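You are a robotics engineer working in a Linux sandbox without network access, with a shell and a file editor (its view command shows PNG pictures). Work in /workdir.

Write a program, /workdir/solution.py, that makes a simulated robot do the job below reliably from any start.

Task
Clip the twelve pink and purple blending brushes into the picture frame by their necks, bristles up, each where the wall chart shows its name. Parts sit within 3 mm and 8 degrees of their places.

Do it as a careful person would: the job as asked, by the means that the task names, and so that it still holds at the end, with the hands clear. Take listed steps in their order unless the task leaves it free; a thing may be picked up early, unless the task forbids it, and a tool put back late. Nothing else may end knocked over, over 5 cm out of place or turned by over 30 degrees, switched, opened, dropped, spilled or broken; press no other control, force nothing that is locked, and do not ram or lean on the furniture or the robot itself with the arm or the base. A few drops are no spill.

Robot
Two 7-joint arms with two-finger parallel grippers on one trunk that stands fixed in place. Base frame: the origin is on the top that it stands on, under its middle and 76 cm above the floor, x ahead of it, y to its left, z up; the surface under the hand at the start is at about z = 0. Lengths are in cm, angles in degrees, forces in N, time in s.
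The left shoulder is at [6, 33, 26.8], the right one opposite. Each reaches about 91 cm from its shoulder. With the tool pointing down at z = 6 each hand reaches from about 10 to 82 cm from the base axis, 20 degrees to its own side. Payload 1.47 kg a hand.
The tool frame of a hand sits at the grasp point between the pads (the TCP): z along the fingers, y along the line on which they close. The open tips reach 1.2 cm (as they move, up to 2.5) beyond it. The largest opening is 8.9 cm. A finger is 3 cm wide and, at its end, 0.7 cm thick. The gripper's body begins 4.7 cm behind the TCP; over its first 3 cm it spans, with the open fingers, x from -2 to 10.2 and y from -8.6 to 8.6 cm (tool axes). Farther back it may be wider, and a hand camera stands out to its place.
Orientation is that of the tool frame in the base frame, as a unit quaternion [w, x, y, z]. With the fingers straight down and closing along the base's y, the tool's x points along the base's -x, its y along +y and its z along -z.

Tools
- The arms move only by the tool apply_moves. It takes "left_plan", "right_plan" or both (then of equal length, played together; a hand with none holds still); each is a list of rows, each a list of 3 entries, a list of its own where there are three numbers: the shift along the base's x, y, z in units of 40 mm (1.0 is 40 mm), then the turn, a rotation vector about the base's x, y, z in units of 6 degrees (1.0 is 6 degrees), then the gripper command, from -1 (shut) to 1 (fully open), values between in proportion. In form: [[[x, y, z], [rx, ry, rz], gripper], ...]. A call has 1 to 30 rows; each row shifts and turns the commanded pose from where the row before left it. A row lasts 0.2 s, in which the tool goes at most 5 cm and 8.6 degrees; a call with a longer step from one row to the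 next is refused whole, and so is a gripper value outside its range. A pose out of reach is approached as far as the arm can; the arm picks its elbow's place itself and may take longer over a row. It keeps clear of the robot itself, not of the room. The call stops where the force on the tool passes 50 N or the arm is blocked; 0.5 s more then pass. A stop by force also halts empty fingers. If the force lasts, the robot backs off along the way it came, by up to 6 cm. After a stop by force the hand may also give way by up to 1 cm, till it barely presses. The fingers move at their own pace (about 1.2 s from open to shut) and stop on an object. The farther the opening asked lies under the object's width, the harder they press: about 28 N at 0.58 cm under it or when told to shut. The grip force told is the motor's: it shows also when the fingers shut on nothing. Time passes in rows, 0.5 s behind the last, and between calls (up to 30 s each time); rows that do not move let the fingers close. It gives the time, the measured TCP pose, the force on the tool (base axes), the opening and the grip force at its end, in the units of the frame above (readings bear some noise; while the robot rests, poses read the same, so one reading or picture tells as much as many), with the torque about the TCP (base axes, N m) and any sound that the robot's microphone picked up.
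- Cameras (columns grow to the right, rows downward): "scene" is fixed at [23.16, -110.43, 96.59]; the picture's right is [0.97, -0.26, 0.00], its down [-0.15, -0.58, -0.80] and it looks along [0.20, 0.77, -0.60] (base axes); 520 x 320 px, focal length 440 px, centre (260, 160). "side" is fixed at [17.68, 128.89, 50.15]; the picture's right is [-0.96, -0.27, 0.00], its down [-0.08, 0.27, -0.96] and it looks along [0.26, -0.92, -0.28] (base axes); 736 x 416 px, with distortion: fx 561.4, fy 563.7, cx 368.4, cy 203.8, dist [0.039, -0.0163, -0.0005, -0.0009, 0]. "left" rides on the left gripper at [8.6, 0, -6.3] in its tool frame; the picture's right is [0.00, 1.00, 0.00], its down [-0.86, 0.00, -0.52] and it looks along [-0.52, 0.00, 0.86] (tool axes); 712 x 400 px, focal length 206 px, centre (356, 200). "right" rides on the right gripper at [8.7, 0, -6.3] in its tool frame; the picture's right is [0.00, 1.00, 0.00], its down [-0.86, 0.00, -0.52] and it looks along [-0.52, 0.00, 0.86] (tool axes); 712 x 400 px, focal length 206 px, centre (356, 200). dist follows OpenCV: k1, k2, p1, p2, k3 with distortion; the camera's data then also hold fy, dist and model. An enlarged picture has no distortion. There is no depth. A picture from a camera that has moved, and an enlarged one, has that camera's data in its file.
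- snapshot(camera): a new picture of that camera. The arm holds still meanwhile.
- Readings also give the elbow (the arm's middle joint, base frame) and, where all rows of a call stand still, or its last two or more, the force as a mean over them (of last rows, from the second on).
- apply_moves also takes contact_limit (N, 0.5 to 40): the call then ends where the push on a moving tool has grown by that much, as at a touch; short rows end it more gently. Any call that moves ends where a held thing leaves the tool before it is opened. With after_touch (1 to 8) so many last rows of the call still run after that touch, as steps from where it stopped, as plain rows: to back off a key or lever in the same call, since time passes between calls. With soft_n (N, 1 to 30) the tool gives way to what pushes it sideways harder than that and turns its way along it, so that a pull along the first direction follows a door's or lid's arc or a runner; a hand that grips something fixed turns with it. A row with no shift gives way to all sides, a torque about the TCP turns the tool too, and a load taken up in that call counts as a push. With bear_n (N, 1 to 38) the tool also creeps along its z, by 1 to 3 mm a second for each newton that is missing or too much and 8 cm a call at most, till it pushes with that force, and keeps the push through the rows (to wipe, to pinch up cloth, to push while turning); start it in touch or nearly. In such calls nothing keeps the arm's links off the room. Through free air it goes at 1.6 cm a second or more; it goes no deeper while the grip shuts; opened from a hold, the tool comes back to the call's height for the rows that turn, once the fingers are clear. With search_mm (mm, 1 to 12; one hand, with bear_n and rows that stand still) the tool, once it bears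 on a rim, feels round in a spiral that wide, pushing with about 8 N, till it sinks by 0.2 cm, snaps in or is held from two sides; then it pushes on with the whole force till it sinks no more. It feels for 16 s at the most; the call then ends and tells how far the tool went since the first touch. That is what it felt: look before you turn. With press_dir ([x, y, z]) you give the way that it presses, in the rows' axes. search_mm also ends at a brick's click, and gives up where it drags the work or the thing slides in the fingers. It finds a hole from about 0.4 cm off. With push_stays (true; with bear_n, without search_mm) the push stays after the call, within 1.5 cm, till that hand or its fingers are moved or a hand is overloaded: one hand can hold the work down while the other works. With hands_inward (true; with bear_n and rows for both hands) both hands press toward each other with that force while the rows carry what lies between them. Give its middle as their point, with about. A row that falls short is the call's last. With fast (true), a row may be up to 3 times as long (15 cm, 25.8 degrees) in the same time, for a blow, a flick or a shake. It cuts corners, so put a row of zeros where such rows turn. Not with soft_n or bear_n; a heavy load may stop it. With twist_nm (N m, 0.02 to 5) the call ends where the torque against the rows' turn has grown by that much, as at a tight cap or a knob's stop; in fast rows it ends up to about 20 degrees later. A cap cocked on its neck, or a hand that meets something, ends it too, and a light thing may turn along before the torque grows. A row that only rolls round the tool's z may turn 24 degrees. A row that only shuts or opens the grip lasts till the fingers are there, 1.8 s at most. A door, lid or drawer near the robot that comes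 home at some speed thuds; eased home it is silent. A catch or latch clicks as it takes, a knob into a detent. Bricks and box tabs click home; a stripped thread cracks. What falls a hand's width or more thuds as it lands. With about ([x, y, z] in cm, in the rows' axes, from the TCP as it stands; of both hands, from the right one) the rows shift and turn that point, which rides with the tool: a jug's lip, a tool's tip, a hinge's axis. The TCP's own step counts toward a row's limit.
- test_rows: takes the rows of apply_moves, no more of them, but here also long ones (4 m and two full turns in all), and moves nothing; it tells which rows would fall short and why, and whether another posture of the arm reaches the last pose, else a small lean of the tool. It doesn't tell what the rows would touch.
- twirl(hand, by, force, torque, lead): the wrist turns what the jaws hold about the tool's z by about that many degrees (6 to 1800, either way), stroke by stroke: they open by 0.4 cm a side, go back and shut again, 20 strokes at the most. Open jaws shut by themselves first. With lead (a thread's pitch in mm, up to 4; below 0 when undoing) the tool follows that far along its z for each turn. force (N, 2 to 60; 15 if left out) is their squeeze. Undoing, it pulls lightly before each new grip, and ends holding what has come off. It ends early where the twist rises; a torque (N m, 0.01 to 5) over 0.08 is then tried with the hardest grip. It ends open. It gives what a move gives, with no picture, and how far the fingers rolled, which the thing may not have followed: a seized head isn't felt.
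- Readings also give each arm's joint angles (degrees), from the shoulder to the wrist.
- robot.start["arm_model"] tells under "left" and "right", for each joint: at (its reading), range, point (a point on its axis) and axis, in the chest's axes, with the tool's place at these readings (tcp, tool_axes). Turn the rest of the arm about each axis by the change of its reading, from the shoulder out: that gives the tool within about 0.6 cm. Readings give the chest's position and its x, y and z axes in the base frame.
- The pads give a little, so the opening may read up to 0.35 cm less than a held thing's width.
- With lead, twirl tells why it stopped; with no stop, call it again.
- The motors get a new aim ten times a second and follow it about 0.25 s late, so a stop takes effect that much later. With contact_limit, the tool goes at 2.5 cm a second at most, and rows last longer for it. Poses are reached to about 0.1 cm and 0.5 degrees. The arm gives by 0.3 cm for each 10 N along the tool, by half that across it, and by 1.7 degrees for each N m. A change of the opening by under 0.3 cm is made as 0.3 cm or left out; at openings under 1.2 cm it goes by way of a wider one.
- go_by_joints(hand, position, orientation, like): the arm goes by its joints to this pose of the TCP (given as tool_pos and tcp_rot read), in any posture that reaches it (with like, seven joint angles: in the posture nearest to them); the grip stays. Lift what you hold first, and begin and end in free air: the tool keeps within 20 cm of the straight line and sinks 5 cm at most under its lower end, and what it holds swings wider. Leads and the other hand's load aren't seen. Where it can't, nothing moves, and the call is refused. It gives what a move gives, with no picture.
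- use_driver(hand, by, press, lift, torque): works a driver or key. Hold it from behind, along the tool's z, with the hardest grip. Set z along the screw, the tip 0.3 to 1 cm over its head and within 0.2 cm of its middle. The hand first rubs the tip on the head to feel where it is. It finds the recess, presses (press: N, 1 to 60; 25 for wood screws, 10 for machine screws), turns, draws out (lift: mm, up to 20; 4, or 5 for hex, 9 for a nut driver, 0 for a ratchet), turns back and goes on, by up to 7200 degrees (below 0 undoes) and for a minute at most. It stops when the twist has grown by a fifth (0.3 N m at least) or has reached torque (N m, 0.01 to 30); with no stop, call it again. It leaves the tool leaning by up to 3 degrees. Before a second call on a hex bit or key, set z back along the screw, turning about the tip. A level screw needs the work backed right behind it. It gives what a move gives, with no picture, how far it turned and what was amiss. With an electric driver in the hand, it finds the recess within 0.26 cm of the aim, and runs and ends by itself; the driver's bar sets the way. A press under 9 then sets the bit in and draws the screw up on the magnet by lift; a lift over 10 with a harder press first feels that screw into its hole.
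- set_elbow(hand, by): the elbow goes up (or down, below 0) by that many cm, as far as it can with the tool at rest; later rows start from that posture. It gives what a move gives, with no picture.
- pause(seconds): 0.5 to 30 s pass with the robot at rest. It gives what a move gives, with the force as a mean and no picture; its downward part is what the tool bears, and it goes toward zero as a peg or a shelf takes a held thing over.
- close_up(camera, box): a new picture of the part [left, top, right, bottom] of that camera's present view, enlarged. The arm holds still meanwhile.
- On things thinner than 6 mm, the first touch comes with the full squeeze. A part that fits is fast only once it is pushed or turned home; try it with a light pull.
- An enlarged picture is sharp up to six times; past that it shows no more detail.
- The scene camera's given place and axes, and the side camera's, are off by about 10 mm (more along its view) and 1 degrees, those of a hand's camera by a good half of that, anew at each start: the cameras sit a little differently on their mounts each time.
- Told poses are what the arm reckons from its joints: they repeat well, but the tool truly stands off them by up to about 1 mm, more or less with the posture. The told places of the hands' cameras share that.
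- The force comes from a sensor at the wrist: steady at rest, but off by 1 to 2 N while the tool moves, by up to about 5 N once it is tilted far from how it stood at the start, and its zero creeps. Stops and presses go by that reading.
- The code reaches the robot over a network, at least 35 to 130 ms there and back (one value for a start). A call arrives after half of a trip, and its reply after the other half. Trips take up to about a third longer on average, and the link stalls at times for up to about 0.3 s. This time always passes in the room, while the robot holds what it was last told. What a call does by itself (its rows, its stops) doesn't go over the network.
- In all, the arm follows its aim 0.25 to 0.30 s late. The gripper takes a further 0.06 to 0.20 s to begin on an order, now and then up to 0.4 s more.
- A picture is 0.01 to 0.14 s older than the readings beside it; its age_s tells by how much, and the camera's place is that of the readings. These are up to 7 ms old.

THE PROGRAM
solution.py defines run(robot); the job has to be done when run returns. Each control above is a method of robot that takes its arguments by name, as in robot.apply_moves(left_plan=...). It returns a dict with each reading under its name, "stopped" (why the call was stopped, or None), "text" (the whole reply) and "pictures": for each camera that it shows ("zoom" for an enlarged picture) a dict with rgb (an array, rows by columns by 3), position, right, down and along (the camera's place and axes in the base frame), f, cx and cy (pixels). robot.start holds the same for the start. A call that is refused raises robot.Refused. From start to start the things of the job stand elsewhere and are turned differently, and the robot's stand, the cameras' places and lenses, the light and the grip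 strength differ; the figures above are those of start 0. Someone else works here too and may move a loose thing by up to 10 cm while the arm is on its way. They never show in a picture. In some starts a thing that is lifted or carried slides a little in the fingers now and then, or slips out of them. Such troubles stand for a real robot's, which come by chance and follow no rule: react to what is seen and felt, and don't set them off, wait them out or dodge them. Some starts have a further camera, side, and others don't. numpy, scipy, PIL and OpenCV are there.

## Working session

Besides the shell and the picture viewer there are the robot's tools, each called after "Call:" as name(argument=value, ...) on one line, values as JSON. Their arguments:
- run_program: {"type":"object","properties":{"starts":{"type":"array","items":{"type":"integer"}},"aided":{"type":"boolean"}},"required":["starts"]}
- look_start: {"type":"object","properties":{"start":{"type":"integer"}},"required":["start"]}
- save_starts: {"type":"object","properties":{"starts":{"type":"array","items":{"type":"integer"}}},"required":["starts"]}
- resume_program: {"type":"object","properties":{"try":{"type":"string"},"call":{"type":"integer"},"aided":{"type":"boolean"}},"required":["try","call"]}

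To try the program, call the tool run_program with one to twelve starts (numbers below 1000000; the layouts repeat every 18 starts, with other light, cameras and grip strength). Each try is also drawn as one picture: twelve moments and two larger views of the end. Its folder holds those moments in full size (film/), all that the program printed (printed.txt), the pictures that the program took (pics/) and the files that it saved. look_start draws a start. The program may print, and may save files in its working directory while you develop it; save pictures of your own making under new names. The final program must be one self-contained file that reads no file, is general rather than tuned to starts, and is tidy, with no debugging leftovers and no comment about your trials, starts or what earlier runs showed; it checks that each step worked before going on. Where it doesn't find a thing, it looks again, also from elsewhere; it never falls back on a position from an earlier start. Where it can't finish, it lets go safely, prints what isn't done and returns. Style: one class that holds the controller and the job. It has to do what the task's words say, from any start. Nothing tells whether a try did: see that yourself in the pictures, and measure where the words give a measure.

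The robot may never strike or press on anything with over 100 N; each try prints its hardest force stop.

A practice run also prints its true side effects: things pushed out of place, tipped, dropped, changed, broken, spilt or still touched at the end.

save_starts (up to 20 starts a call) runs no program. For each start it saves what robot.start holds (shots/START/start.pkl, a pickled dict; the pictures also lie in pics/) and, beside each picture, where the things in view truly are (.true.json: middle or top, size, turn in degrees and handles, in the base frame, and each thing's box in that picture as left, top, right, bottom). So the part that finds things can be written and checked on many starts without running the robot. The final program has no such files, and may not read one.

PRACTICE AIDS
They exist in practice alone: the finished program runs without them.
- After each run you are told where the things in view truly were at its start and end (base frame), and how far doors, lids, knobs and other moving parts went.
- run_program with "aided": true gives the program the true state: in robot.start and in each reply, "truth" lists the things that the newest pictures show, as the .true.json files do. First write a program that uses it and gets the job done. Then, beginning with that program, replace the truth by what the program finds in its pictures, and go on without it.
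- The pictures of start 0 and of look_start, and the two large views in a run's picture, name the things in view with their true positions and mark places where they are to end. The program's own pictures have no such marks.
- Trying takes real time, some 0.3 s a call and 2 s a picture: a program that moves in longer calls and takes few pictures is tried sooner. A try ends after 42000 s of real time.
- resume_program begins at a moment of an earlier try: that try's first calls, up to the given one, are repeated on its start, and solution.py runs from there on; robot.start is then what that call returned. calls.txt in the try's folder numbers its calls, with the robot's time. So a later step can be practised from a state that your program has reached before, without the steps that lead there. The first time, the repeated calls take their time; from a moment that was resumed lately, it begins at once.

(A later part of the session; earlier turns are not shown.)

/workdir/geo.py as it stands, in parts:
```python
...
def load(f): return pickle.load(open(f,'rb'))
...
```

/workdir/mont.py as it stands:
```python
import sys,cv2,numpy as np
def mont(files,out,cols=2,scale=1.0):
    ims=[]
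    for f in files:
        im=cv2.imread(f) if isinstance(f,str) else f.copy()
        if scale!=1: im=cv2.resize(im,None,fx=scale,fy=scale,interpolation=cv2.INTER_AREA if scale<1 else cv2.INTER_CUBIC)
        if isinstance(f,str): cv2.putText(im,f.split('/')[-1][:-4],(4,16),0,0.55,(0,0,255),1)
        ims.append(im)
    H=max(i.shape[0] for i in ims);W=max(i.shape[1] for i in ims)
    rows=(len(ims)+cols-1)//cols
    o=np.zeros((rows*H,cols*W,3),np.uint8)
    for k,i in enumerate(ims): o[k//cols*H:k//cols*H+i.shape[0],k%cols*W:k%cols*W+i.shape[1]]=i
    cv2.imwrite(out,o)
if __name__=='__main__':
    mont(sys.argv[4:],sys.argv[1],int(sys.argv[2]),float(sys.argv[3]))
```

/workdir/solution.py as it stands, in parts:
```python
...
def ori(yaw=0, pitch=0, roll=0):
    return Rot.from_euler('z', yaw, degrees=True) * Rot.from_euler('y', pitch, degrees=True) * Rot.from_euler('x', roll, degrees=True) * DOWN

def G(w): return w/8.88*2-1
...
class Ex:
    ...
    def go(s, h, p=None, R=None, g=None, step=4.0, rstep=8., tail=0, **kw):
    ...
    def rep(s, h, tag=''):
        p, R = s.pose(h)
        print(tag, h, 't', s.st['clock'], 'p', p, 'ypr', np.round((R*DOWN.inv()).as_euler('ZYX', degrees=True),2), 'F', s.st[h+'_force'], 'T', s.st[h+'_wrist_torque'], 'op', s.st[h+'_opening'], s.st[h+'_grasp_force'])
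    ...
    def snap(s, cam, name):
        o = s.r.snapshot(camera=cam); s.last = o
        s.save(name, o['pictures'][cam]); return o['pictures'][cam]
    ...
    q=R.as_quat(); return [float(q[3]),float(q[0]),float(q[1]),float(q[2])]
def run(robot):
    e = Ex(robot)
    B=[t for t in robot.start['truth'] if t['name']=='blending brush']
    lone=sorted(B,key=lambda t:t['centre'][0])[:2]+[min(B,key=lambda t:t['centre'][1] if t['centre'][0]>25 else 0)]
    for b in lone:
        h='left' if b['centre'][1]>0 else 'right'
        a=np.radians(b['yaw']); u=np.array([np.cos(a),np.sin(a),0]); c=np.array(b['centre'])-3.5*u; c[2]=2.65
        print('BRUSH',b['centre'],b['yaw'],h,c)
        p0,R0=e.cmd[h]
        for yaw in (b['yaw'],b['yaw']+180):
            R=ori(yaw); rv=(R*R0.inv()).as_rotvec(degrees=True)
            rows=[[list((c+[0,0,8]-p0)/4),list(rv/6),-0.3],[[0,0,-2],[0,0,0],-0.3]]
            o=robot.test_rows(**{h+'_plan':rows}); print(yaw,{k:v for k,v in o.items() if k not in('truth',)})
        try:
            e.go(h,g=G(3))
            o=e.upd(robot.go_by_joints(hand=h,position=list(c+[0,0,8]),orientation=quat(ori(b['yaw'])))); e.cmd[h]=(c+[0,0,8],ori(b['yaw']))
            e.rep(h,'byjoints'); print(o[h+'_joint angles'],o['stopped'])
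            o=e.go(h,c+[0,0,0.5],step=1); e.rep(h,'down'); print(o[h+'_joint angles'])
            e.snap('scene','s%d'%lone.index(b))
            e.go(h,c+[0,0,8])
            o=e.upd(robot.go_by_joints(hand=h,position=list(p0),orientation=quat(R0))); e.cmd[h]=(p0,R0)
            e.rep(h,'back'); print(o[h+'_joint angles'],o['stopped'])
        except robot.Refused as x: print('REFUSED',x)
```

```bash
cd /workdir; for d in $(ls -d runs/* | tail -3); do echo $d; cat $d/printed.txt | cut -c1-600; done
```

```text
runs/009_start0
BRUSH [19.6, -24.1, 1.2] -77.0 right [ 18.81 -20.69   2.65]
-77.0 {'stopped': None, 'text': 'every row is in reach', 'every row is in reach': '', 'pictures': {}}
103.0 {'stopped': None, 'text': 'right hand would fall short: row 1, 2 (row 1: joint 2, 7 at its end (1 is at the shoulder); short by 1.4 cm and 5.0 degrees; another posture of the arm reaches the last pose)', 'right hand would fall short': 'row 1, 2 (row 1: joint 2, 7 at its end (1 is at the shoulder); short by 1.4 cm and 5.0 degrees; another posture of the arm reaches the last pose)', 'pictures': {}}
byjoints right t 4.4 p [ 18.74 -20.71  10.6 ] ypr [-77.02   0.07   0.09] F [-0.2, 0.3, -0.1] T [-0.03, -0.03, 0.0] op 2.96 0.0
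[55.3, -64.5, -16.6, 181.1, -16.8, 63.3, -47.3] None
down right t 7.5 p [ 18.77 -20.71   3.07] ypr [-76.93   0.     0.  ] F [0.2, -0.1, -0.1] T [0.02, 0.02, 0.0] op 2.96 0.1
[86.9, -79.3, -81.0, 181.0, -81.2, 79.2, -15.1]
back right t 11.0 p [ 44.09 -14.06  26.73] ypr [-0.    0.23 -0.11] F [0.2, -0.1, -0.1] T [0.03, 0.01, 0.01] op 2.96 0.2
[131.0, -71.6, -61.9, 114.8, -60.3, 106.0, -105.2] None
BRUSH [20.8, 33.1, 1.2] -66.0 left [19.38 36.3   2.65]
-66.0 {'stopped': None, 'text': 'left hand would fall short: row 1, 2 (row 1: joint 2, 7 at its end (1 is at the shoulder); short by 5.2 cm and 11.0 degrees; no clear posture reaches the last pose from here; it does with the tool turned by [-12.0, 27.0, 0.0] degrees about the base axes)', 'left hand would fall short': 'row 1, 2 (row 1: joint 2, 7 at its end (1 is at the shoulder); short by 5.2 cm and 11.0 degrees; no clear posture reaches the last pose from here; it does with the tool turned by [-12.0, 27.0, 0.0] degrees about the base axes)', 'pictures': {}}
114.0 {'stopped': None, 'text': "left hand would fall short: row 1, 2 (row 1: the arm would meet the robot's body; short by 3.1 cm and 12.0 degrees; no clear posture reaches the last pose from here; it does with the tool turned by [-12.0, 27.0, 0.0] degrees about the base axes)", 'left hand would fall short': "row 1, 2 (row 1: the arm would meet the robot's body; short by 3.1 cm and 12.0 degrees; no clear posture reaches the last pose from here; it does with the tool turned by [-12.0, 27.0, 0.0] degrees about the base axes)", 'pictures': {}}
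REFUSED it found no way there; nothing moved
BRUSH [37.8, -38.5, 1.2] 14.0 right [ 34.4  -39.35   2.65]
14.0 {'stopped': None, 'text': 'every row is in reach', 'every row is in reach': '', 'pictures': {}}
194.0 {'stopped': None, 'text': 'every row is in reach', 'every row is in reach': '', 'pictures': {}}
byjoints right t 15.6 p [ 34.38 -39.36  10.63] ypr [14.01 -0.34 -0.04] F [0.3, 0.0, 0.1] T [0.01, 0.04, 0.0] op 2.96 0.0
[72.3, -105.4, -69.9, 154.2, -78.8, 112.3, -148.2] None
down right t 17.8 p [ 34.35 -39.34   3.1 ] ypr [14.01 -0.11 -0.01] F [0.3, -0.2, 0.1] T [0.04, 0.05, 0.02] op 2.96 0.1
[64.7, -95.1, -87.7, 157.7, -89.9, 95.5, -151.7]
back right t 20.6 p [ 44.04 -14.01  26.75] ypr [ 0.23  0.   -0.23] F [0.0, 0.2, -0.1] T [-0.01, -0.01, 0.01] op 2.96 0.1
[124.3, -59.5, -65.7, 116.2, -52.2, 95.6, -111.1] None
runs/009_start11
BRUSH [15.1, -35.4, 1.2] -94.0 right [ 15.34 -31.91   2.65]
-94.0 {'stopped': None, 'text': "right hand would fall short: row 1, 2 (row 1: the arm would meet the robot's body; short by 7.9 cm and 21.0 degrees; no clear posture reaches the last pose from here)", 'right hand would fall short': "row 1, 2 (row 1: the arm would meet the robot's body; short by 7.9 cm and 21.0 degrees; no clear posture reaches the last pose from here)", 'pictures': {}}
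86.0 {'stopped': None, 'text': 'right hand would fall short: row 1, 2 (row 1: joint 2, 7 at its end (1 is at the shoulder); short by 5.9 cm and 15.0 degrees; no clear posture reaches the last pose from here)', 'right hand would fall short': 'row 1, 2 (row 1: joint 2, 7 at its end (1 is at the shoulder); short by 5.9 cm and 15.0 degrees; no clear posture reaches the last pose from here)', 'pictures': {}}
REFUSED it found no way there; nothing moved
BRUSH [17.8, 30.8, 1.2] -89.0 left [17.74 34.3   2.65]
-89.0 {'stopped': None, 'text': 'left hand would fall short: row 1, 2 (row 1: joint 2, 7 at its end (1 is at the shoulder); short by 7.1 cm and 19.0 degrees; no clear posture reaches the last pose from here)', 'left hand would fall short': 'row 1, 2 (row 1: joint 2, 7 at its end (1 is at the shoulder); short by 7.1 cm and 19.0 degrees; no clear posture reaches the last pose from here)', 'pictures': {}}
91.0 {'stopped': None, 'text': "left hand would fall short: row 1, 2 (row 1: the arm would meet the robot's body; short by 6.3 cm and 18.0 degrees; no clear posture reaches the last pose from here)", 'left hand would fall short': "row 1, 2 (row 1: the arm would meet the robot's body; short by 6.3 cm and 18.0 degrees; no clear posture reaches the last pose from here)", 'pictures': {}}
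REFUSED it found no way there; nothing moved
BRUSH [29.3, -42.7, 1.2] 20.0 right [ 26.01 -43.9    2.65]
20.0 {'stopped': None, 'text': 'every row is in reach', 'every row is in reach': '', 'pictures': {}}
200.0 {'stopped': None, 'text': 'every row is in reach', 'every row is in reach': '', 'pictures': {}}
byjoints right t 10.7 p [ 25.96 -43.92  10.68] ypr [20.15 -0.15  0.21] F [0.1, 0.2, 0.0] T [-0.01, 0.02, -0.01] op 3.05 0.0
[-54.8, -46.8, 31.7, 171.9, 28.5, 53.9, 110.3] None
down right t 12.9 p [ 25.99 -43.87   3.16] ypr [20.15 -0.04  0.23] F [0.0, 0.1, 0.3] T [-0.02, 0.01, -0.01] op 3.05 0.0
[-54.1, -24.0, 36.5, 176.0, 32.0, 27.5, 110.7]
back right t 19.7 p [ 36.45 -14.37  32.89] ypr [ 0.11  0.23 -0.23] F [-0.2, 0.2, 0.1] T [-0.03, -0.03, 0.0] op 3.05 0.2
[50.7, -24.5, -15.4, 123.1, -6.4, 81.0, -142.4] None
runs/009_start8
BRUSH [18.1, -28.3, 1.2] 82.0 right [ 17.61 -31.77   2.65]
82.0 {'stopped': None, 'text': 'right hand would fall short: row 1, 2 (row 1: joint 2, 7 at its end (1 is at the shoulder); short by 5.4 cm and 11.0 degrees; no clear posture reaches the last pose from here)', 'right hand would fall short': 'row 1, 2 (row 1: joint 2, 7 at its end (1 is at the shoulder); short by 5.4 cm and 11.0 degrees; no clear posture reaches the last pose from here)', 'pictures': {}}
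262.0 {'stopped': None, 'text': "right hand would fall short: row 1, 2 (row 1: the arm would meet the robot's body; short by 4.6 cm and 11.0 degrees; no clear posture reaches the last pose from here)", 'right hand would fall short': "row 1, 2 (row 1: the arm would meet the robot's body; short by 4.6 cm and 11.0 degrees; no clear posture reaches the last pose from here)", 'pictures': {}}
REFUSED it found no way there; nothing moved
BRUSH [19.4, 39.0, 1.2] -32.0 left [16.43 40.85  2.65]
-32.0 {'stopped': None, 'text': 'left hand would fall short: row 1, 2 (row 1: joint 2, 7 at its end (1 is at the shoulder); short by 4.1 cm and 4.0 degrees; no clear posture reaches the last pose from here)', 'left hand would fall short': 'row 1, 2 (row 1: joint 2, 7 at its end (1 is at the shoulder); short by 4.1 cm and 4.0 degrees; no clear posture reaches the last pose from here)', 'pictures': {}}
148.0 {'stopped': None, 'text': "left hand would fall short: row 1, 2 (row 1: the arm would meet the robot's body; short by 6.0 cm and 27.0 degrees; no clear posture reaches the last pose from here)", 'left hand would fall short': "row 1, 2 (row 1: the arm would meet the robot's body; short by 6.0 cm and 27.0 degrees; no clear posture reaches the last pose from here)", 'pictures': {}}
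REFUSED it found no way there; nothing moved
BRUSH [38.9, -39.2, 1.2] 33.0 right [ 35.96 -41.11   2.65]
33.0 {'stopped': None, 'text': 'every row is in reach', 'every row is in reach': '', 'pictures': {}}
213.0 {'stopped': None, 'text': 'every row is in reach', 'every row is in reach': '', 'pictures': {}}
byjoints right t 11.1 p [ 35.94 -41.11  10.61] ypr [32.88 -0.06  0.22] F [0.0, 0.1, 0.0] T [-0.02, 0.0, 0.0] op 3.08 0.1
[-89.5, -63.3, 72.5, 152.9, 62.4, 74.1, 84.5] None
down right t 13.4 p [ 35.92 -41.12   3.14] ypr [32.99 -0.07  0.22] F [-0.2, -0.2, 0.0] T [0.02, -0.02, 0.0] op 3.08 0.0
[-95.4, -60.6, 89.5, 154.5, 75.9, 64.1, 80.2]
back right t 19.3 p [45.21 -9.57 26.44] ypr [-0.23  0.23  0.11] F [-0.2, -0.2, 0.1] T [0.04, -0.03, 0.0] op 3.08 0.0
[-44.3, 62.1, 110.9, 109.9, -56.2, 97.8, -106.6] None
```

```bash
cd /workdir; python3 - <<'EOF'
import json
L=[]
for s in range(18):
    t=[x for x in json.load(open(f'shots/{s}/pics/000_scene.true.json'))['things'] if x['name']=='blending brush']
    for b in sorted(t,key=lambda t:t['centre'][0])[:2]: L.append((s,b['centre'][0],b['centre'][1],b['yaw']))
open('solution.py','w').write(open('base.txt').read()+'L='+repr(L)+'''
def run(robot):
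    e = Ex(robot)
    def test(h,b,S,pitch=0,roll=0,rev=0):
        a=np.radians(b[3]); u=np.array([np.cos(a),np.sin(a),0]); tip=np.array([b[1],b[2],0.15])+S*u
        p0,R0=e.cmd[h]; R=ori(b[3]+rev,pitch,roll); c=tip-R.apply([0,0,2.5]); rv=(R*R0.inv()).as_rotvec(degrees=True)
        rows=[[list((c+[0,0,9]-p0)/4),list(rv/6),G(2.7)],[[0,0,-9/4],[0,0,0],G(2.7)]]
        t=robot.test_rows(**{h+'_plan':rows})['text']
        seen.setdefault(t.split('(',1)[-1][:40],t)
        return 'OK' if 'every row' in t else 'post' if 'another posture' in t else 'body' if 'body' in t else 'arm' if 'other' in t else '-'
    seen={}
    for h,o,sg in (('right','left',1),('left','right',-1)):
        e.go(o,[35,sg*62,35],ori(sg*30),g=G(2.7)); e.go(h,[35,sg*5,22],ori(),g=G(2.7)); e.rep(o); print(e.st[o+'_joint angles'],e.st[h+'_joint angles'])
        e.snap('scene','s'+h)
        for b in L:
            if b[2]*sg<0: continue
            lean=np.sign(np.sin(np.radians(b[3])))
            print(h,b,'handle',test(h,b,-3.5),'rev',test(h,b,-3.5,rev=180),'neck',test(h,b,0),test(h,b,0,rev=180),'neck20',test(h,b,0,roll=20*lean),test(h,b,0,roll=-20*lean,rev=180),'|own neck40',test(o,b,0,roll=40*lean),test(o,b,0,roll=-40*lean,rev=180))
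        e.go(h,[40,-sg*20,30],ori())
    for t in list(seen.values())[:12]: print(t)
''')
EOF
```

```text
(no output)
```

Call:
run_program(starts=[0])

```text
start 0: the program ran to its end; ended at 30 s after 296 calls; force stops 0; side effects: none; picture: runs/010_start0/film.png
truly, at the start (base frame, cm): blending brush middle [37.4, 35.5, 1.2], turned -1.0 degrees; blending brush middle [37.8, 31.9, 1.2], turned 8.0 degrees; blending brush middle [36.6, 27.6, 1.2], turned -11.0 degrees; blending brush middle [32.5, -17.9, 1.2], turned 9.0 degrees; blending brush middle [33.7, -21.0, 1.2], turned -5.0 degrees; blending brush middle [32.8, -24.4, 1.2], turned -1.0 degrees; blending brush middle [20.8, 33.1, 1.2], turned -66.0 degrees; blending brush middle [19.6, -24.1, 1.2], turned -77.0 degrees; blending brush middle [32.6, -27.3, 1.2], turned 1.0 degrees; blending brush middle [32.9, -30.3, 1.2], turned 5.0 degrees; blending brush middle [37.8, -38.5, 1.2], turned 14.0 degrees; blending brush middle [32.2, -32.9, 1.2], turned 4.0 degrees; sixth lower clip tongue middle [40.4, -5.7, 1.6], turned to -0.0 degrees (shut 0.0, open 28.0); first lower clip tongue middle [40.4, 13.4, 1.6], turned to -0.0 degrees (shut 0.0, open 28.0); fifth lower clip tongue middle [40.7, -2.1, 1.6], turned to -0.0 degrees (shut 0.0, open 28.0); loose clip tongue middle [45.7, -25.5, 0.7], turned to -0.0 degrees (shut 0.0, open 28.0)
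truly, at the end (base frame, cm): blending brush middle [37.4, 35.5, 1.2], turned -1.0 degrees; blending brush middle [37.8, 31.9, 1.2], turned 8.0 degrees; blending brush middle [36.6, 27.6, 1.2], turned -11.0 degrees; blending brush middle [32.5, -17.9, 1.2], turned 9.0 degrees; blending brush middle [33.7, -21.0, 1.2], turned -5.0 degrees; blending brush middle [32.8, -24.4, 1.2], turned -1.0 degrees; blending brush middle [20.8, 33.1, 1.2], turned -66.0 degrees; blending brush middle [19.6, -24.1, 1.2], turned -77.0 degrees; blending brush middle [32.6, -27.3, 1.2], turned 1.0 degrees; blending brush middle [32.9, -30.3, 1.2], turned 5.0 degrees; blending brush middle [37.8, -38.5, 1.2], turned 14.0 degrees; blending brush middle [32.2, -32.9, 1.2], turned 4.0 degrees; first lower clip tongue middle [40.4, 13.4, 1.6], turned to -0.0 degrees (shut 0.0, open 28.0); second lower clip tongue middle [40.5, 9.5, 1.6], turned to -0.0 degrees (shut 0.0, open 28.0); next key middle [38.3, -62.8, 4.2], slid to -0.0 (shut 0.0, open 0.3); print key middle [38.3, -66.5, 4.2], slid to -0.0 (shut 0.0, open 0.3)
truly, parts that move: sixth lower clip tongue turns from 0 (shut) to 28 (open) degrees: -0 at the start, -0 to -0 on the way, -0 at the end; first lower clip tongue turns from 0 (shut) to 28 (open) degrees: -0 at the start, -0 to -0 on the way, -0 at the end; fifth lower clip tongue turns from 0 (shut) to 28 (open) degrees: -0 at the start, -0 to -0 on the way, -0 at the end; loose clip tongue turns from 0 (shut) to 28 (open) degrees: -0 at the start, -0 to -0 on the way, -0 at the end; sixth upper clip tongue turns from 0 (shut) to 28 (open) degrees: -0 at the start, -0 to -0 on the way, -0 at the end; third lower clip tongue turns from 0 (shut) to 28 (open) degrees: -0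 at the start, -0 to -0 on the way, -0 at the end; fourth lower clip tongue turns from 0 (shut) to 28 (open) degrees: -0 at the start, -0 to -0 on the way, -0 at the end; second lower clip tongue turns from 0 (shut) to 28 (open) degrees: -0 at the start, -0 to -0 on the way, -0 at the end
-24.0, 100.0) handle OK rev OK neck OK OK neck20 OK OK |own neck40 post OK
left (16, 18.8, -29.7, -90.0) handle OK rev OK neck body body neck20 OK OK |own neck40 OK post
left (17, 19.9, -24.0, -90.0) handle OK rev OK neck OK OK neck20 OK OK |own neck40 OK post
right hand would fall short: row 2 (row 2: the arm would meet the other arm; short by 6.8 cm and 0.0 degrees; no clear posture reaches the last pose from here)
right hand would fall short: row 1, 2 (row 1: joint 7 at its end (1 is at the shoulder); short by 4.8 cm and 15.0 degrees; no clear posture reaches the last pose from here)
every row is in reach
right hand would fall short: row 1, 2 (row 1: the arm is stretched; short by 3.0 cm and 6.0 degrees; no clear posture reaches the last pose from here; it does with the tool turned by [13.0, -6.0, -4.0] degrees about the base axes)
left hand would fall short: row 1, 2 (row 1: joint 2, 7 at its end (1 is at the shoulder); short by 3.0 cm and 8.0 degrees; another posture of the arm reaches the last pose)
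right hand would fall short: row 1, 2 (row 1: the arm is stretched; short by 12.4 cm and 29.0 degrees; no clear posture reaches the last pose from here)
right hand would fall short: row 1, 2 (row 1: the arm is stretched; short by 8.2 cm and 20.0 degrees; no clear posture reaches the last pose from here; it does with the tool turned by [29.0, -9.0, 0.0] degrees about the base axes)
right hand would fall short: row 1, 2 (row 1: the arm is stretched; short by 10.5 cm and 27.0 degrees; no clear posture reaches the last pose from here; it does with the tool turned by [27.0, -8.0, -10.0] degrees about the base axes)
right hand would fall short: row 1, 2 (row 1: the arm is stretched; short by 6.9 cm and 12.0 degrees; no clear posture reaches the last pose from here; it does with the tool turned by [27.0, -8.0, -10.0] degrees about the base axes)
left hand would fall short: row 1, 2 (row 1: the arm would meet the robot's body; short by 11.7 cm and 50.0 degrees; another posture of the arm reaches the last pose)
right hand would fall short: row 1, 2 (row 1: the arm is stretched; short by 1.3 cm and 1.0 degrees; no clear posture reaches the last pose from here; it does with the tool turned by [20.0, 22.0, 0.0] degrees about the base axes)
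right hand would fall short: row 1, 2 (row 1: the arm is stretched; short by 9.1 cm and 12.0 degrees; no clear posture reaches the last pose from here; it does with the tool turned by [29.0, 1.0, -7.0] degrees about the base axes)
```

```bash
cd /workdir; d=$(ls -d runs/* | tail -1); cat $d/printed.txt | cut -c1-300; python3 mont.py tmp/m.png 2 1.3 $d/sright.png $d/sleft.png
```

```text
 left t 4.6 p [34.99 62.   35.04] ypr [30.02  0.22  0.06] F [-0.1, 0.4, 0.2] T [-0.05, -0.01, 0.0] op 2.64 0.0
[47.4, -47.7, -59.5, 107.4, -40.2, 99.2, -159.1] [75.0, 2.4, -22.6, 115.6, 1.0, 62.4, -127.9]
right (0, 20.8, 33.1, -66.0) handle arm rev - neck OK post neck20 - - |own neck40 post OK
right (1, 21.8, 43.6, -107.0) handle - rev - neck - - neck20 - - |own neck40 post OK
right (2, 21.1, 36.4, -42.0) handle - rev - neck OK post neck20 - - |own neck40 post OK
right (3, 19.5, 39.7, -109.0) handle - rev - neck - - neck20 - - |own neck40 post OK
right (4, 21.5, 36.9, -98.0) handle - rev - neck OK OK neck20 - - |own neck40 post OK
right (5, 20.3, 24.0, -107.0) handle OK rev OK neck OK OK neck20 OK OK |own neck40 post OK
right (6, 21.8, 23.3, -59.0) handle OK rev post neck OK post neck20 OK post |own neck40 OK OK
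right (7, 20.2, 28.8, 79.0) handle OK rev OK neck body body neck20 OK OK |own neck40 OK post
right (8, 19.4, 39.0, -32.0) handle arm rev - neck - - neck20 - - |own neck40 post OK
right (9, 18.5, 21.0, -6.0) handle OK rev post neck OK post neck20 arm post |own neck40 body body
right (10, 21.8, 37.3, -97.0) handle - rev - neck OK OK neck20 - - |own neck40 post OK
right (11, 17.8, 30.8, -89.0) handle arm rev body neck arm body neck20 body body |own neck40 post OK
right (12, 20.2, 28.1, -140.0) handle OK rev OK neck OK OK neck20 OK OK |own neck40 post post
right (13, 21.5, 41.5, -76.0) handle - rev - neck - - neck20 - - |own neck40 post OK
right (14, 19.5, 42.6, -85.0) handle - rev - neck - - neck20 - - |own neck40 post OK
right (15, 17.9, 38.6, -69.0) handle - rev - neck body - neck20 - - |own neck40 post OK
right (16, 18.8, 35.5, -81.0) handle - rev - neck body body neck20 - - |own neck40 post OK
right (17, 22.4, 37.8, -87.0) handle - rev - neck post post neck20 - - |own neck40 post OK
 right t 21.1 p [ 35.08 -61.96  34.96] ypr [-30.02   0.06   0.22] F [0.1, -0.3, 0.3] T [0.05, 0.02, 0.02] op 2.72 0.1
[42.8, -42.5, -59.8, 108.1, -35.8, 95.3, -162.8] [75.7, 2.0, -23.5, 115.9, 1.1, 62.2, -128.2]
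left (0, 19.6, -24.1, -77.0) handle OK rev OK neck OK OK neck20 OK OK |own neck40 OK post
left (1, 20.3, -15.3, -86.0) handle OK rev OK neck OK OK neck20 OK OK |own neck40 post post
left (2, 18.5, -24.8, -82.0) handle OK rev OK neck OK OK neck20 OK OK |own neck40 OK post
left (3, 19.5, -19.3, 74.0) handle OK rev OK neck OK OK neck20 OK post |own neck40 OK OK
left (4, 19.6, -26.2, -89.0) handle OK rev OK neck OK OK neck20 OK OK |own neck40 OK post
left (5, 18.6, -38.2, -63.0) handle arm rev arm neck - - neck20 OK OK |own neck40 OK post
left (6, 18.2, -38.9, -84.0) handle body rev arm neck - - neck20 - - |own neck40 OK post
left (7, 21.1, -32.0, -85.0) handle OK rev OK neck OK OK neck20 OK OK |own neck40 OK post
left (8, 18.1, -28.3, 82.0) handle arm rev body neck body body neck20 OK OK |own neck40 post OK
left (9, 19.3, -36.1, 93.0) handle - rev - neck body body neck20 OK post |own neck40 post OK
left (10, 18.7, -29.0, -100.0) handle OK rev OK neck body body neck20 post OK |own neck40 OK post
left (11, 15.1, -35.4, -94.0) handle arm rev arm neck arm arm neck20 arm arm |own neck40 post post
left (12, 18.6, -38.4, -81.0) handle body rev body neck - - neck20 - - |own neck40 OK post
left (13, 19.4, -24.1, -89.0) handle OK rev OK neck OK OK neck20 OK OK |own neck40 OK post
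left (14, 19.8, -19.9, -75.0) handle OK rev OK neck OK OK neck20 OK OK |own neck40 OK post
left (15, 20.0, -24.0, 100.0) handle OK rev OK neck OK OK neck20 OK OK |own neck40 post OK
left (16, 18.8, -29.7, -90.0) handle OK rev OK neck body body neck20 OK OK |own neck40 OK post
left (17, 19.9, -24.0, -90.0) handle OK rev OK neck OK OK neck20 OK OK |own neck40 OK post
right hand would fall short: row 2 (row 2: the arm would meet the other arm; short by 6.8 cm and 0.0 degrees; no clear posture reaches the last pose from here)
right hand would fall short: row 1, 2 (row 1: joint 7 at its end (1 is at the shoulder); short by 4.8 cm and 15.0 degrees; no clear posture reaches the last pose from here)
every row is in reach
right hand would fall short: row 1, 2 (row 1: the arm is stretched; short by 3.0 cm and 6.0 degrees; no clear posture reaches the last pose from here; it does with the tool turned by [13.0, -6.0, -4.0] degrees about the base axes)
left hand would fall short: row 1, 2 (row 1: joint 2, 7 at its end (1 is at the shoulder); short by 3.0 cm and 8.0 degrees; another posture of the arm reaches the last pose)
right hand would fall short: row 1, 2 (row 1: the arm is stretched; short by 12.4 cm and 29.0 degrees; no clear posture reaches the last pose from here)
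right hand would fall short: row 1, 2 (row 1: the arm is stretched; short by 8.2 cm and 20.0 degrees; no clear posture reaches the last pose from here; it does with the tool turned by [29.0, -9.0, 0.0] degrees about the base axes)
right hand would fall short: row 1, 2 (row 1: the arm is stretched; short by 10.5 cm and 27.0 degrees; no clear posture reaches the last pose from here; it does with the tool turned by [27.0, -8.0, -10.0] degrees about the base axes)
right hand would fall short: row 1, 2 (row 1: the arm is stretched; short by 6.9 cm and 12.0 degrees; no clear posture reaches the last pose from here; it does with the tool turned by [27.0, -8.0, -10.0] degrees about the base axes)
left hand would fall short: row 1, 2 (row 1: the arm would meet the robot's body; short by 11.7 cm and 50.0 degrees; another posture of the arm reaches the last pose)
right hand would fall short: row 1, 2 (row 1: the arm is stretched; short by 1.3 cm and 1.0 degrees; no clear posture reaches the last pose from here; it does with the tool turned by [20.0, 22.0, 0.0] degrees about the base axes)
right hand would fall short: row 1, 2 (row 1: the arm is stretched; short by 9.1 cm and 12.0 degrees; no clear posture reaches the last pose from here; it does with the tool turned by [29.0, 1.0, -7.0] degrees about the base axes)
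```

```bash
cd /workdir; python3 - <<'EOF'
s=open('solution.py').read()
i=s.index("    for h,o,sg in")
s=s[:i]+'''    for h,sg in (('left',1),('right',-1)):
        e.go(h,[35,sg*33,18],ori(),g=G(2.7)); print(e.st[h+'_joint angles'])
        for b in L:
            if b[2]*sg<0: continue
            print(h,b,'n-4',*[test(h,b,-4,p) for p in (0,15,30,45)],'| n+1.5',*[test(h,b,1.5,p) for p in (0,15,30,45)],'| r-4',*[test(h,b,-4,p,rev=180) for p in (0,15,30,45)])
'''
s=s.replace("tip=np.array([b[1],b[2],0.15])+S*u","tip=np.array([b[1],b[2],0.15+1.5*np.sin(np.radians(pitch))])+S*u")
open('solution.py','w').write(s)
EOF
```

```text
(no output)
```

Call:
run_program(starts=[0], aided=true)

```text
start 0: the program ran to its end; ended at 22 s after 434 calls; force stops 0; side effects: none; picture: runs/011_start0/film.png
truly, at the start (base frame, cm): blending brush middle [37.4, 35.5, 1.2], turned -1.0 degrees; blending brush middle [37.8, 31.9, 1.2], turned 8.0 degrees; blending brush middle [36.6, 27.6, 1.2], turned -11.0 degrees; blending brush middle [32.5, -17.9, 1.2], turned 9.0 degrees; blending brush middle [33.7, -21.0, 1.2], turned -5.0 degrees; blending brush middle [32.8, -24.4, 1.2], turned -1.0 degrees; blending brush middle [20.8, 33.1, 1.2], turned -66.0 degrees; blending brush middle [19.6, -24.1, 1.2], turned -77.0 degrees; blending brush middle [32.6, -27.3, 1.2], turned 1.0 degrees; blending brush middle [32.9, -30.3, 1.2], turned 5.0 degrees; blending brush middle [37.8, -38.5, 1.2], turned 14.0 degrees; blending brush middle [32.2, -32.9, 1.2], turned 4.0 degrees; sixth lower clip tongue middle [40.4, -5.7, 1.6], turned to -0.0 degrees (shut 0.0, open 28.0); first lower clip tongue middle [40.4, 13.4, 1.6], turned to -0.0 degrees (shut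 0.0, open 28.0); fifth lower clip tongue middle [40.7, -2.1, 1.6], turned to -0.0 degrees (shut 0.0, open 28.0); loose clip tongue middle [45.7, -25.5, 0.7], turned to -0.0 degrees (shut 0.0, open 28.0)
truly, at the end (base frame, cm): blending brush middle [37.4, 35.5, 1.2], turned -1.0 degrees; blending brush middle [37.8, 31.9, 1.2], turned 8.0 degrees; blending brush middle [36.6, 27.6, 1.2], turned -11.0 degrees; blending brush middle [32.5, -17.9, 1.2], turned 9.0 degrees; blending brush middle [33.7, -21.0, 1.2], turned -5.0 degrees; blending brush middle [32.8, -24.4, 1.2], turned -1.0 degrees; blending brush middle [20.8, 33.1, 1.2], turned -66.0 degrees; blending brush middle [19.6, -24.1, 1.2], turned -77.0 degrees; blending brush middle [32.6, -27.3, 1.2], turned 1.0 degrees; blending brush middle [32.9, -30.3, 1.2], turned 5.0 degrees; blending brush middle [37.8, -38.5, 1.2], turned 14.0 degrees; blending brush middle [32.2, -32.9, 1.2], turned 4.0 degrees; blending brush middle [37.1, 39.2, 1.2], turned -1.0 degrees; backing paper middle [45.4, -27.5, 1.0], turned -178.0 degrees; backing paper middle [46.5, -29.7, 1.0], turned -49.0 degrees; loose clip tongue middle [45.7, -25.5, 0.7], turned to -0.0 degrees (shut 0.0, open 28.0)
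truly, parts that move: sixth lower clip tongue turns from 0 (shut) to 28 (open) degrees: -0 at the start, -0 to -0 on the way, -0 at the end; first lower clip tongue turns from 0 (shut) to 28 (open) degrees: -0 at the start, -0 to -0 on the way, -0 at the end; fifth lower clip tongue turns from 0 (shut) to 28 (open) degrees: -0 at the start, -0 to -0 on the way, -0 at the end; loose clip tongue turns from 0 (shut) to 28 (open) degrees: -0 at the start, -0 to -0 on the way, -0 at the end
0, 21.8, 37.3, -97.0) n-4 post post post post | n+1.5 post post post OK | r-4 OK OK OK OK
left (11, 17.8, 30.8, -89.0) n-4 - - body body | n+1.5 - - OK OK | r-4 body body body OK
left (12, 20.2, 28.1, -140.0) n-4 post post post post | n+1.5 post - - body | r-4 OK OK OK OK
left (13, 21.5, 41.5, -76.0) n-4 post post post post | n+1.5 post post post OK | r-4 OK OK OK OK
left (14, 19.5, 42.6, -85.0) n-4 post post post post | n+1.5 post post post body | r-4 OK OK OK OK
left (15, 17.9, 38.6, -69.0) n-4 post - body body | n+1.5 - - body OK | r-4 post OK OK OK
left (16, 18.8, 35.5, -81.0) n-4 - - body body | n+1.5 - - body OK | r-4 - OK OK OK
left (17, 22.4, 37.8, -87.0) n-4 post post post post | n+1.5 post post post OK | r-4 OK OK OK OK
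[44.4, -44.0, -40.9, 153.7, -29.7, 65.6, -154.3]
right (0, 19.6, -24.1, -77.0) n-4 OK post post OK | n+1.5 post post OK OK | r-4 post OK OK OK
right (1, 20.3, -15.3, -86.0) n-4 OK OK post post | n+1.5 OK post post post | r-4 OK OK OK post
right (2, 18.5, -24.8, -82.0) n-4 post post post post | n+1.5 post - - body | r-4 post OK OK OK
right (3, 19.5, -19.3, 74.0) n-4 post OK OK OK | n+1.5 OK OK OK OK | r-4 post post - -
right (4, 19.6, -26.2, -89.0) n-4 post post post post | n+1.5 post - - body | r-4 post OK OK OK
right (5, 18.6, -38.2, -63.0) n-4 body body OK OK | n+1.5 post OK OK OK | r-4 - - body body
right (6, 18.2, -38.9, -84.0) n-4 body body OK OK | n+1.5 post OK OK OK | r-4 - - body body
right (7, 21.1, -32.0, -85.0) n-4 post post OK OK | n+1.5 post OK OK OK | r-4 post post OK OK
right (8, 18.1, -28.3, 82.0) n-4 - body body OK | n+1.5 post OK OK OK | r-4 body body body body
right (9, 19.3, -36.1, 93.0) n-4 post post - body | n+1.5 - - body body | r-4 post OK OK OK
right (10, 18.7, -29.0, -100.0) n-4 post post - - | n+1.5 body body body body | r-4 post OK OK OK
right (11, 15.1, -35.4, -94.0) n-4 body body body body | n+1.5 body body body body | r-4 - body body body
right (12, 18.6, -38.4, -81.0) n-4 body body OK OK | n+1.5 post OK OK OK | r-4 - - body body
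right (13, 19.4, -24.1, -89.0) n-4 OK post post post | n+1.5 post post - body | r-4 post OK OK OK
right (14, 19.8, -19.9, -75.0) n-4 OK OK post OK | n+1.5 OK post OK OK | r-4 post OK OK OK
right (15, 20.0, -24.0, 100.0) n-4 post post OK OK | n+1.5 post OK OK OK | r-4 post post OK OK
right (16, 18.8, -29.7, -90.0) n-4 post - - body | n+1.5 body body body body | r-4 post OK OK OK
right (17, 19.9, -24.0, -90.0) n-4 OK post post post | n+1.5 post post - body | r-4 post OK OK OK
```

```bash
cd /workdir; d=$(ls -d runs/* | tail -1); cat $d/printed.txt | cut -c1-300
```

```text
[53.8, -50.6, -48.1, 152.9, -37.5, 70.7, -147.4]
left (0, 20.8, 33.1, -66.0) n-4 - - OK OK | n+1.5 post OK OK OK | r-4 body body body body
left (1, 21.8, 43.6, -107.0) n-4 post post post post | n+1.5 post post post body | r-4 OK OK OK OK
left (2, 21.1, 36.4, -42.0) n-4 - post OK OK | n+1.5 post OK OK OK | r-4 - body body body
left (3, 19.5, 39.7, -109.0) n-4 post post - body | n+1.5 post - - body | r-4 OK OK OK OK
left (4, 21.5, 36.9, -98.0) n-4 post post post post | n+1.5 post post - body | r-4 OK OK OK OK
left (5, 20.3, 24.0, -107.0) n-4 post post OK OK | n+1.5 post post OK OK | r-4 post OK OK OK
left (6, 21.8, 23.3, -59.0) n-4 post OK OK OK | n+1.5 OK OK OK OK | r-4 post - - -
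left (7, 20.2, 28.8, 79.0) n-4 post post post body | n+1.5 - post OK OK | r-4 post post OK OK
left (8, 19.4, 39.0, -32.0) n-4 - - OK OK | n+1.5 post OK OK OK | r-4 body body body body
left (9, 18.5, 21.0, -6.0) n-4 post OK OK OK | n+1.5 OK OK OK OK | r-4 post post - -
left (10, 21.8, 37.3, -97.0) n-4 post post post post | n+1.5 post post post OK | r-4 OK OK OK OK
left (11, 17.8, 30.8, -89.0) n-4 - - body body | n+1.5 - - OK OK | r-4 body body body OK
left (12, 20.2, 28.1, -140.0) n-4 post post post post | n+1.5 post - - body | r-4 OK OK OK OK
left (13, 21.5, 41.5, -76.0) n-4 post post post post | n+1.5 post post post OK | r-4 OK OK OK OK
left (14, 19.5, 42.6, -85.0) n-4 post post post post | n+1.5 post post post body | r-4 OK OK OK OK
left (15, 17.9, 38.6, -69.0) n-4 post - body body | n+1.5 - - body OK | r-4 post OK OK OK
left (16, 18.8, 35.5, -81.0) n-4 - - body body | n+1.5 - - body OK | r-4 - OK OK OK
left (17, 22.4, 37.8, -87.0) n-4 post post post post | n+1.5 post post post OK | r-4 OK OK OK OK
[44.4, -44.0, -40.9, 153.7, -29.7, 65.6, -154.3]
right (0, 19.6, -24.1, -77.0) n-4 OK post post OK | n+1.5 post post OK OK | r-4 post OK OK OK
right (1, 20.3, -15.3, -86.0) n-4 OK OK post post | n+1.5 OK post post post | r-4 OK OK OK post
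right (2, 18.5, -24.8, -82.0) n-4 post post post post | n+1.5 post - - body | r-4 post OK OK OK
right (3, 19.5, -19.3, 74.0) n-4 post OK OK OK | n+1.5 OK OK OK OK | r-4 post post - -
right (4, 19.6, -26.2, -89.0) n-4 post post post post | n+1.5 post - - body | r-4 post OK OK OK
right (5, 18.6, -38.2, -63.0) n-4 body body OK OK | n+1.5 post OK OK OK | r-4 - - body body
right (6, 18.2, -38.9, -84.0) n-4 body body OK OK | n+1.5 post OK OK OK | r-4 - - body body
right (7, 21.1, -32.0, -85.0) n-4 post post OK OK | n+1.5 post OK OK OK | r-4 post post OK OK
right (8, 18.1, -28.3, 82.0) n-4 - body body OK | n+1.5 post OK OK OK | r-4 body body body body
right (9, 19.3, -36.1, 93.0) n-4 post post - body | n+1.5 - - body body | r-4 post OK OK OK
right (10, 18.7, -29.0, -100.0) n-4 post post - - | n+1.5 body body body body | r-4 post OK OK OK
right (11, 15.1, -35.4, -94.0) n-4 body body body body | n+1.5 body body body body | r-4 - body body body
right (12, 18.6, -38.4, -81.0) n-4 body body OK OK | n+1.5 post OK OK OK | r-4 - - body body
right (13, 19.4, -24.1, -89.0) n-4 OK post post post | n+1.5 post post - body | r-4 post OK OK OK
right (14, 19.8, -19.9, -75.0) n-4 OK OK post OK | n+1.5 OK post OK OK | r-4 post OK OK OK
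right (15, 20.0, -24.0, 100.0) n-4 post post OK OK | n+1.5 post OK OK OK | r-4 post post OK OK
right (16, 18.8, -29.7, -90.0) n-4 post - - body | n+1.5 body body body body | r-4 post OK OK OK
right (17, 19.9, -24.0, -90.0) n-4 OK post post post | n+1.5 post post - body | r-4 post OK OK OK
```

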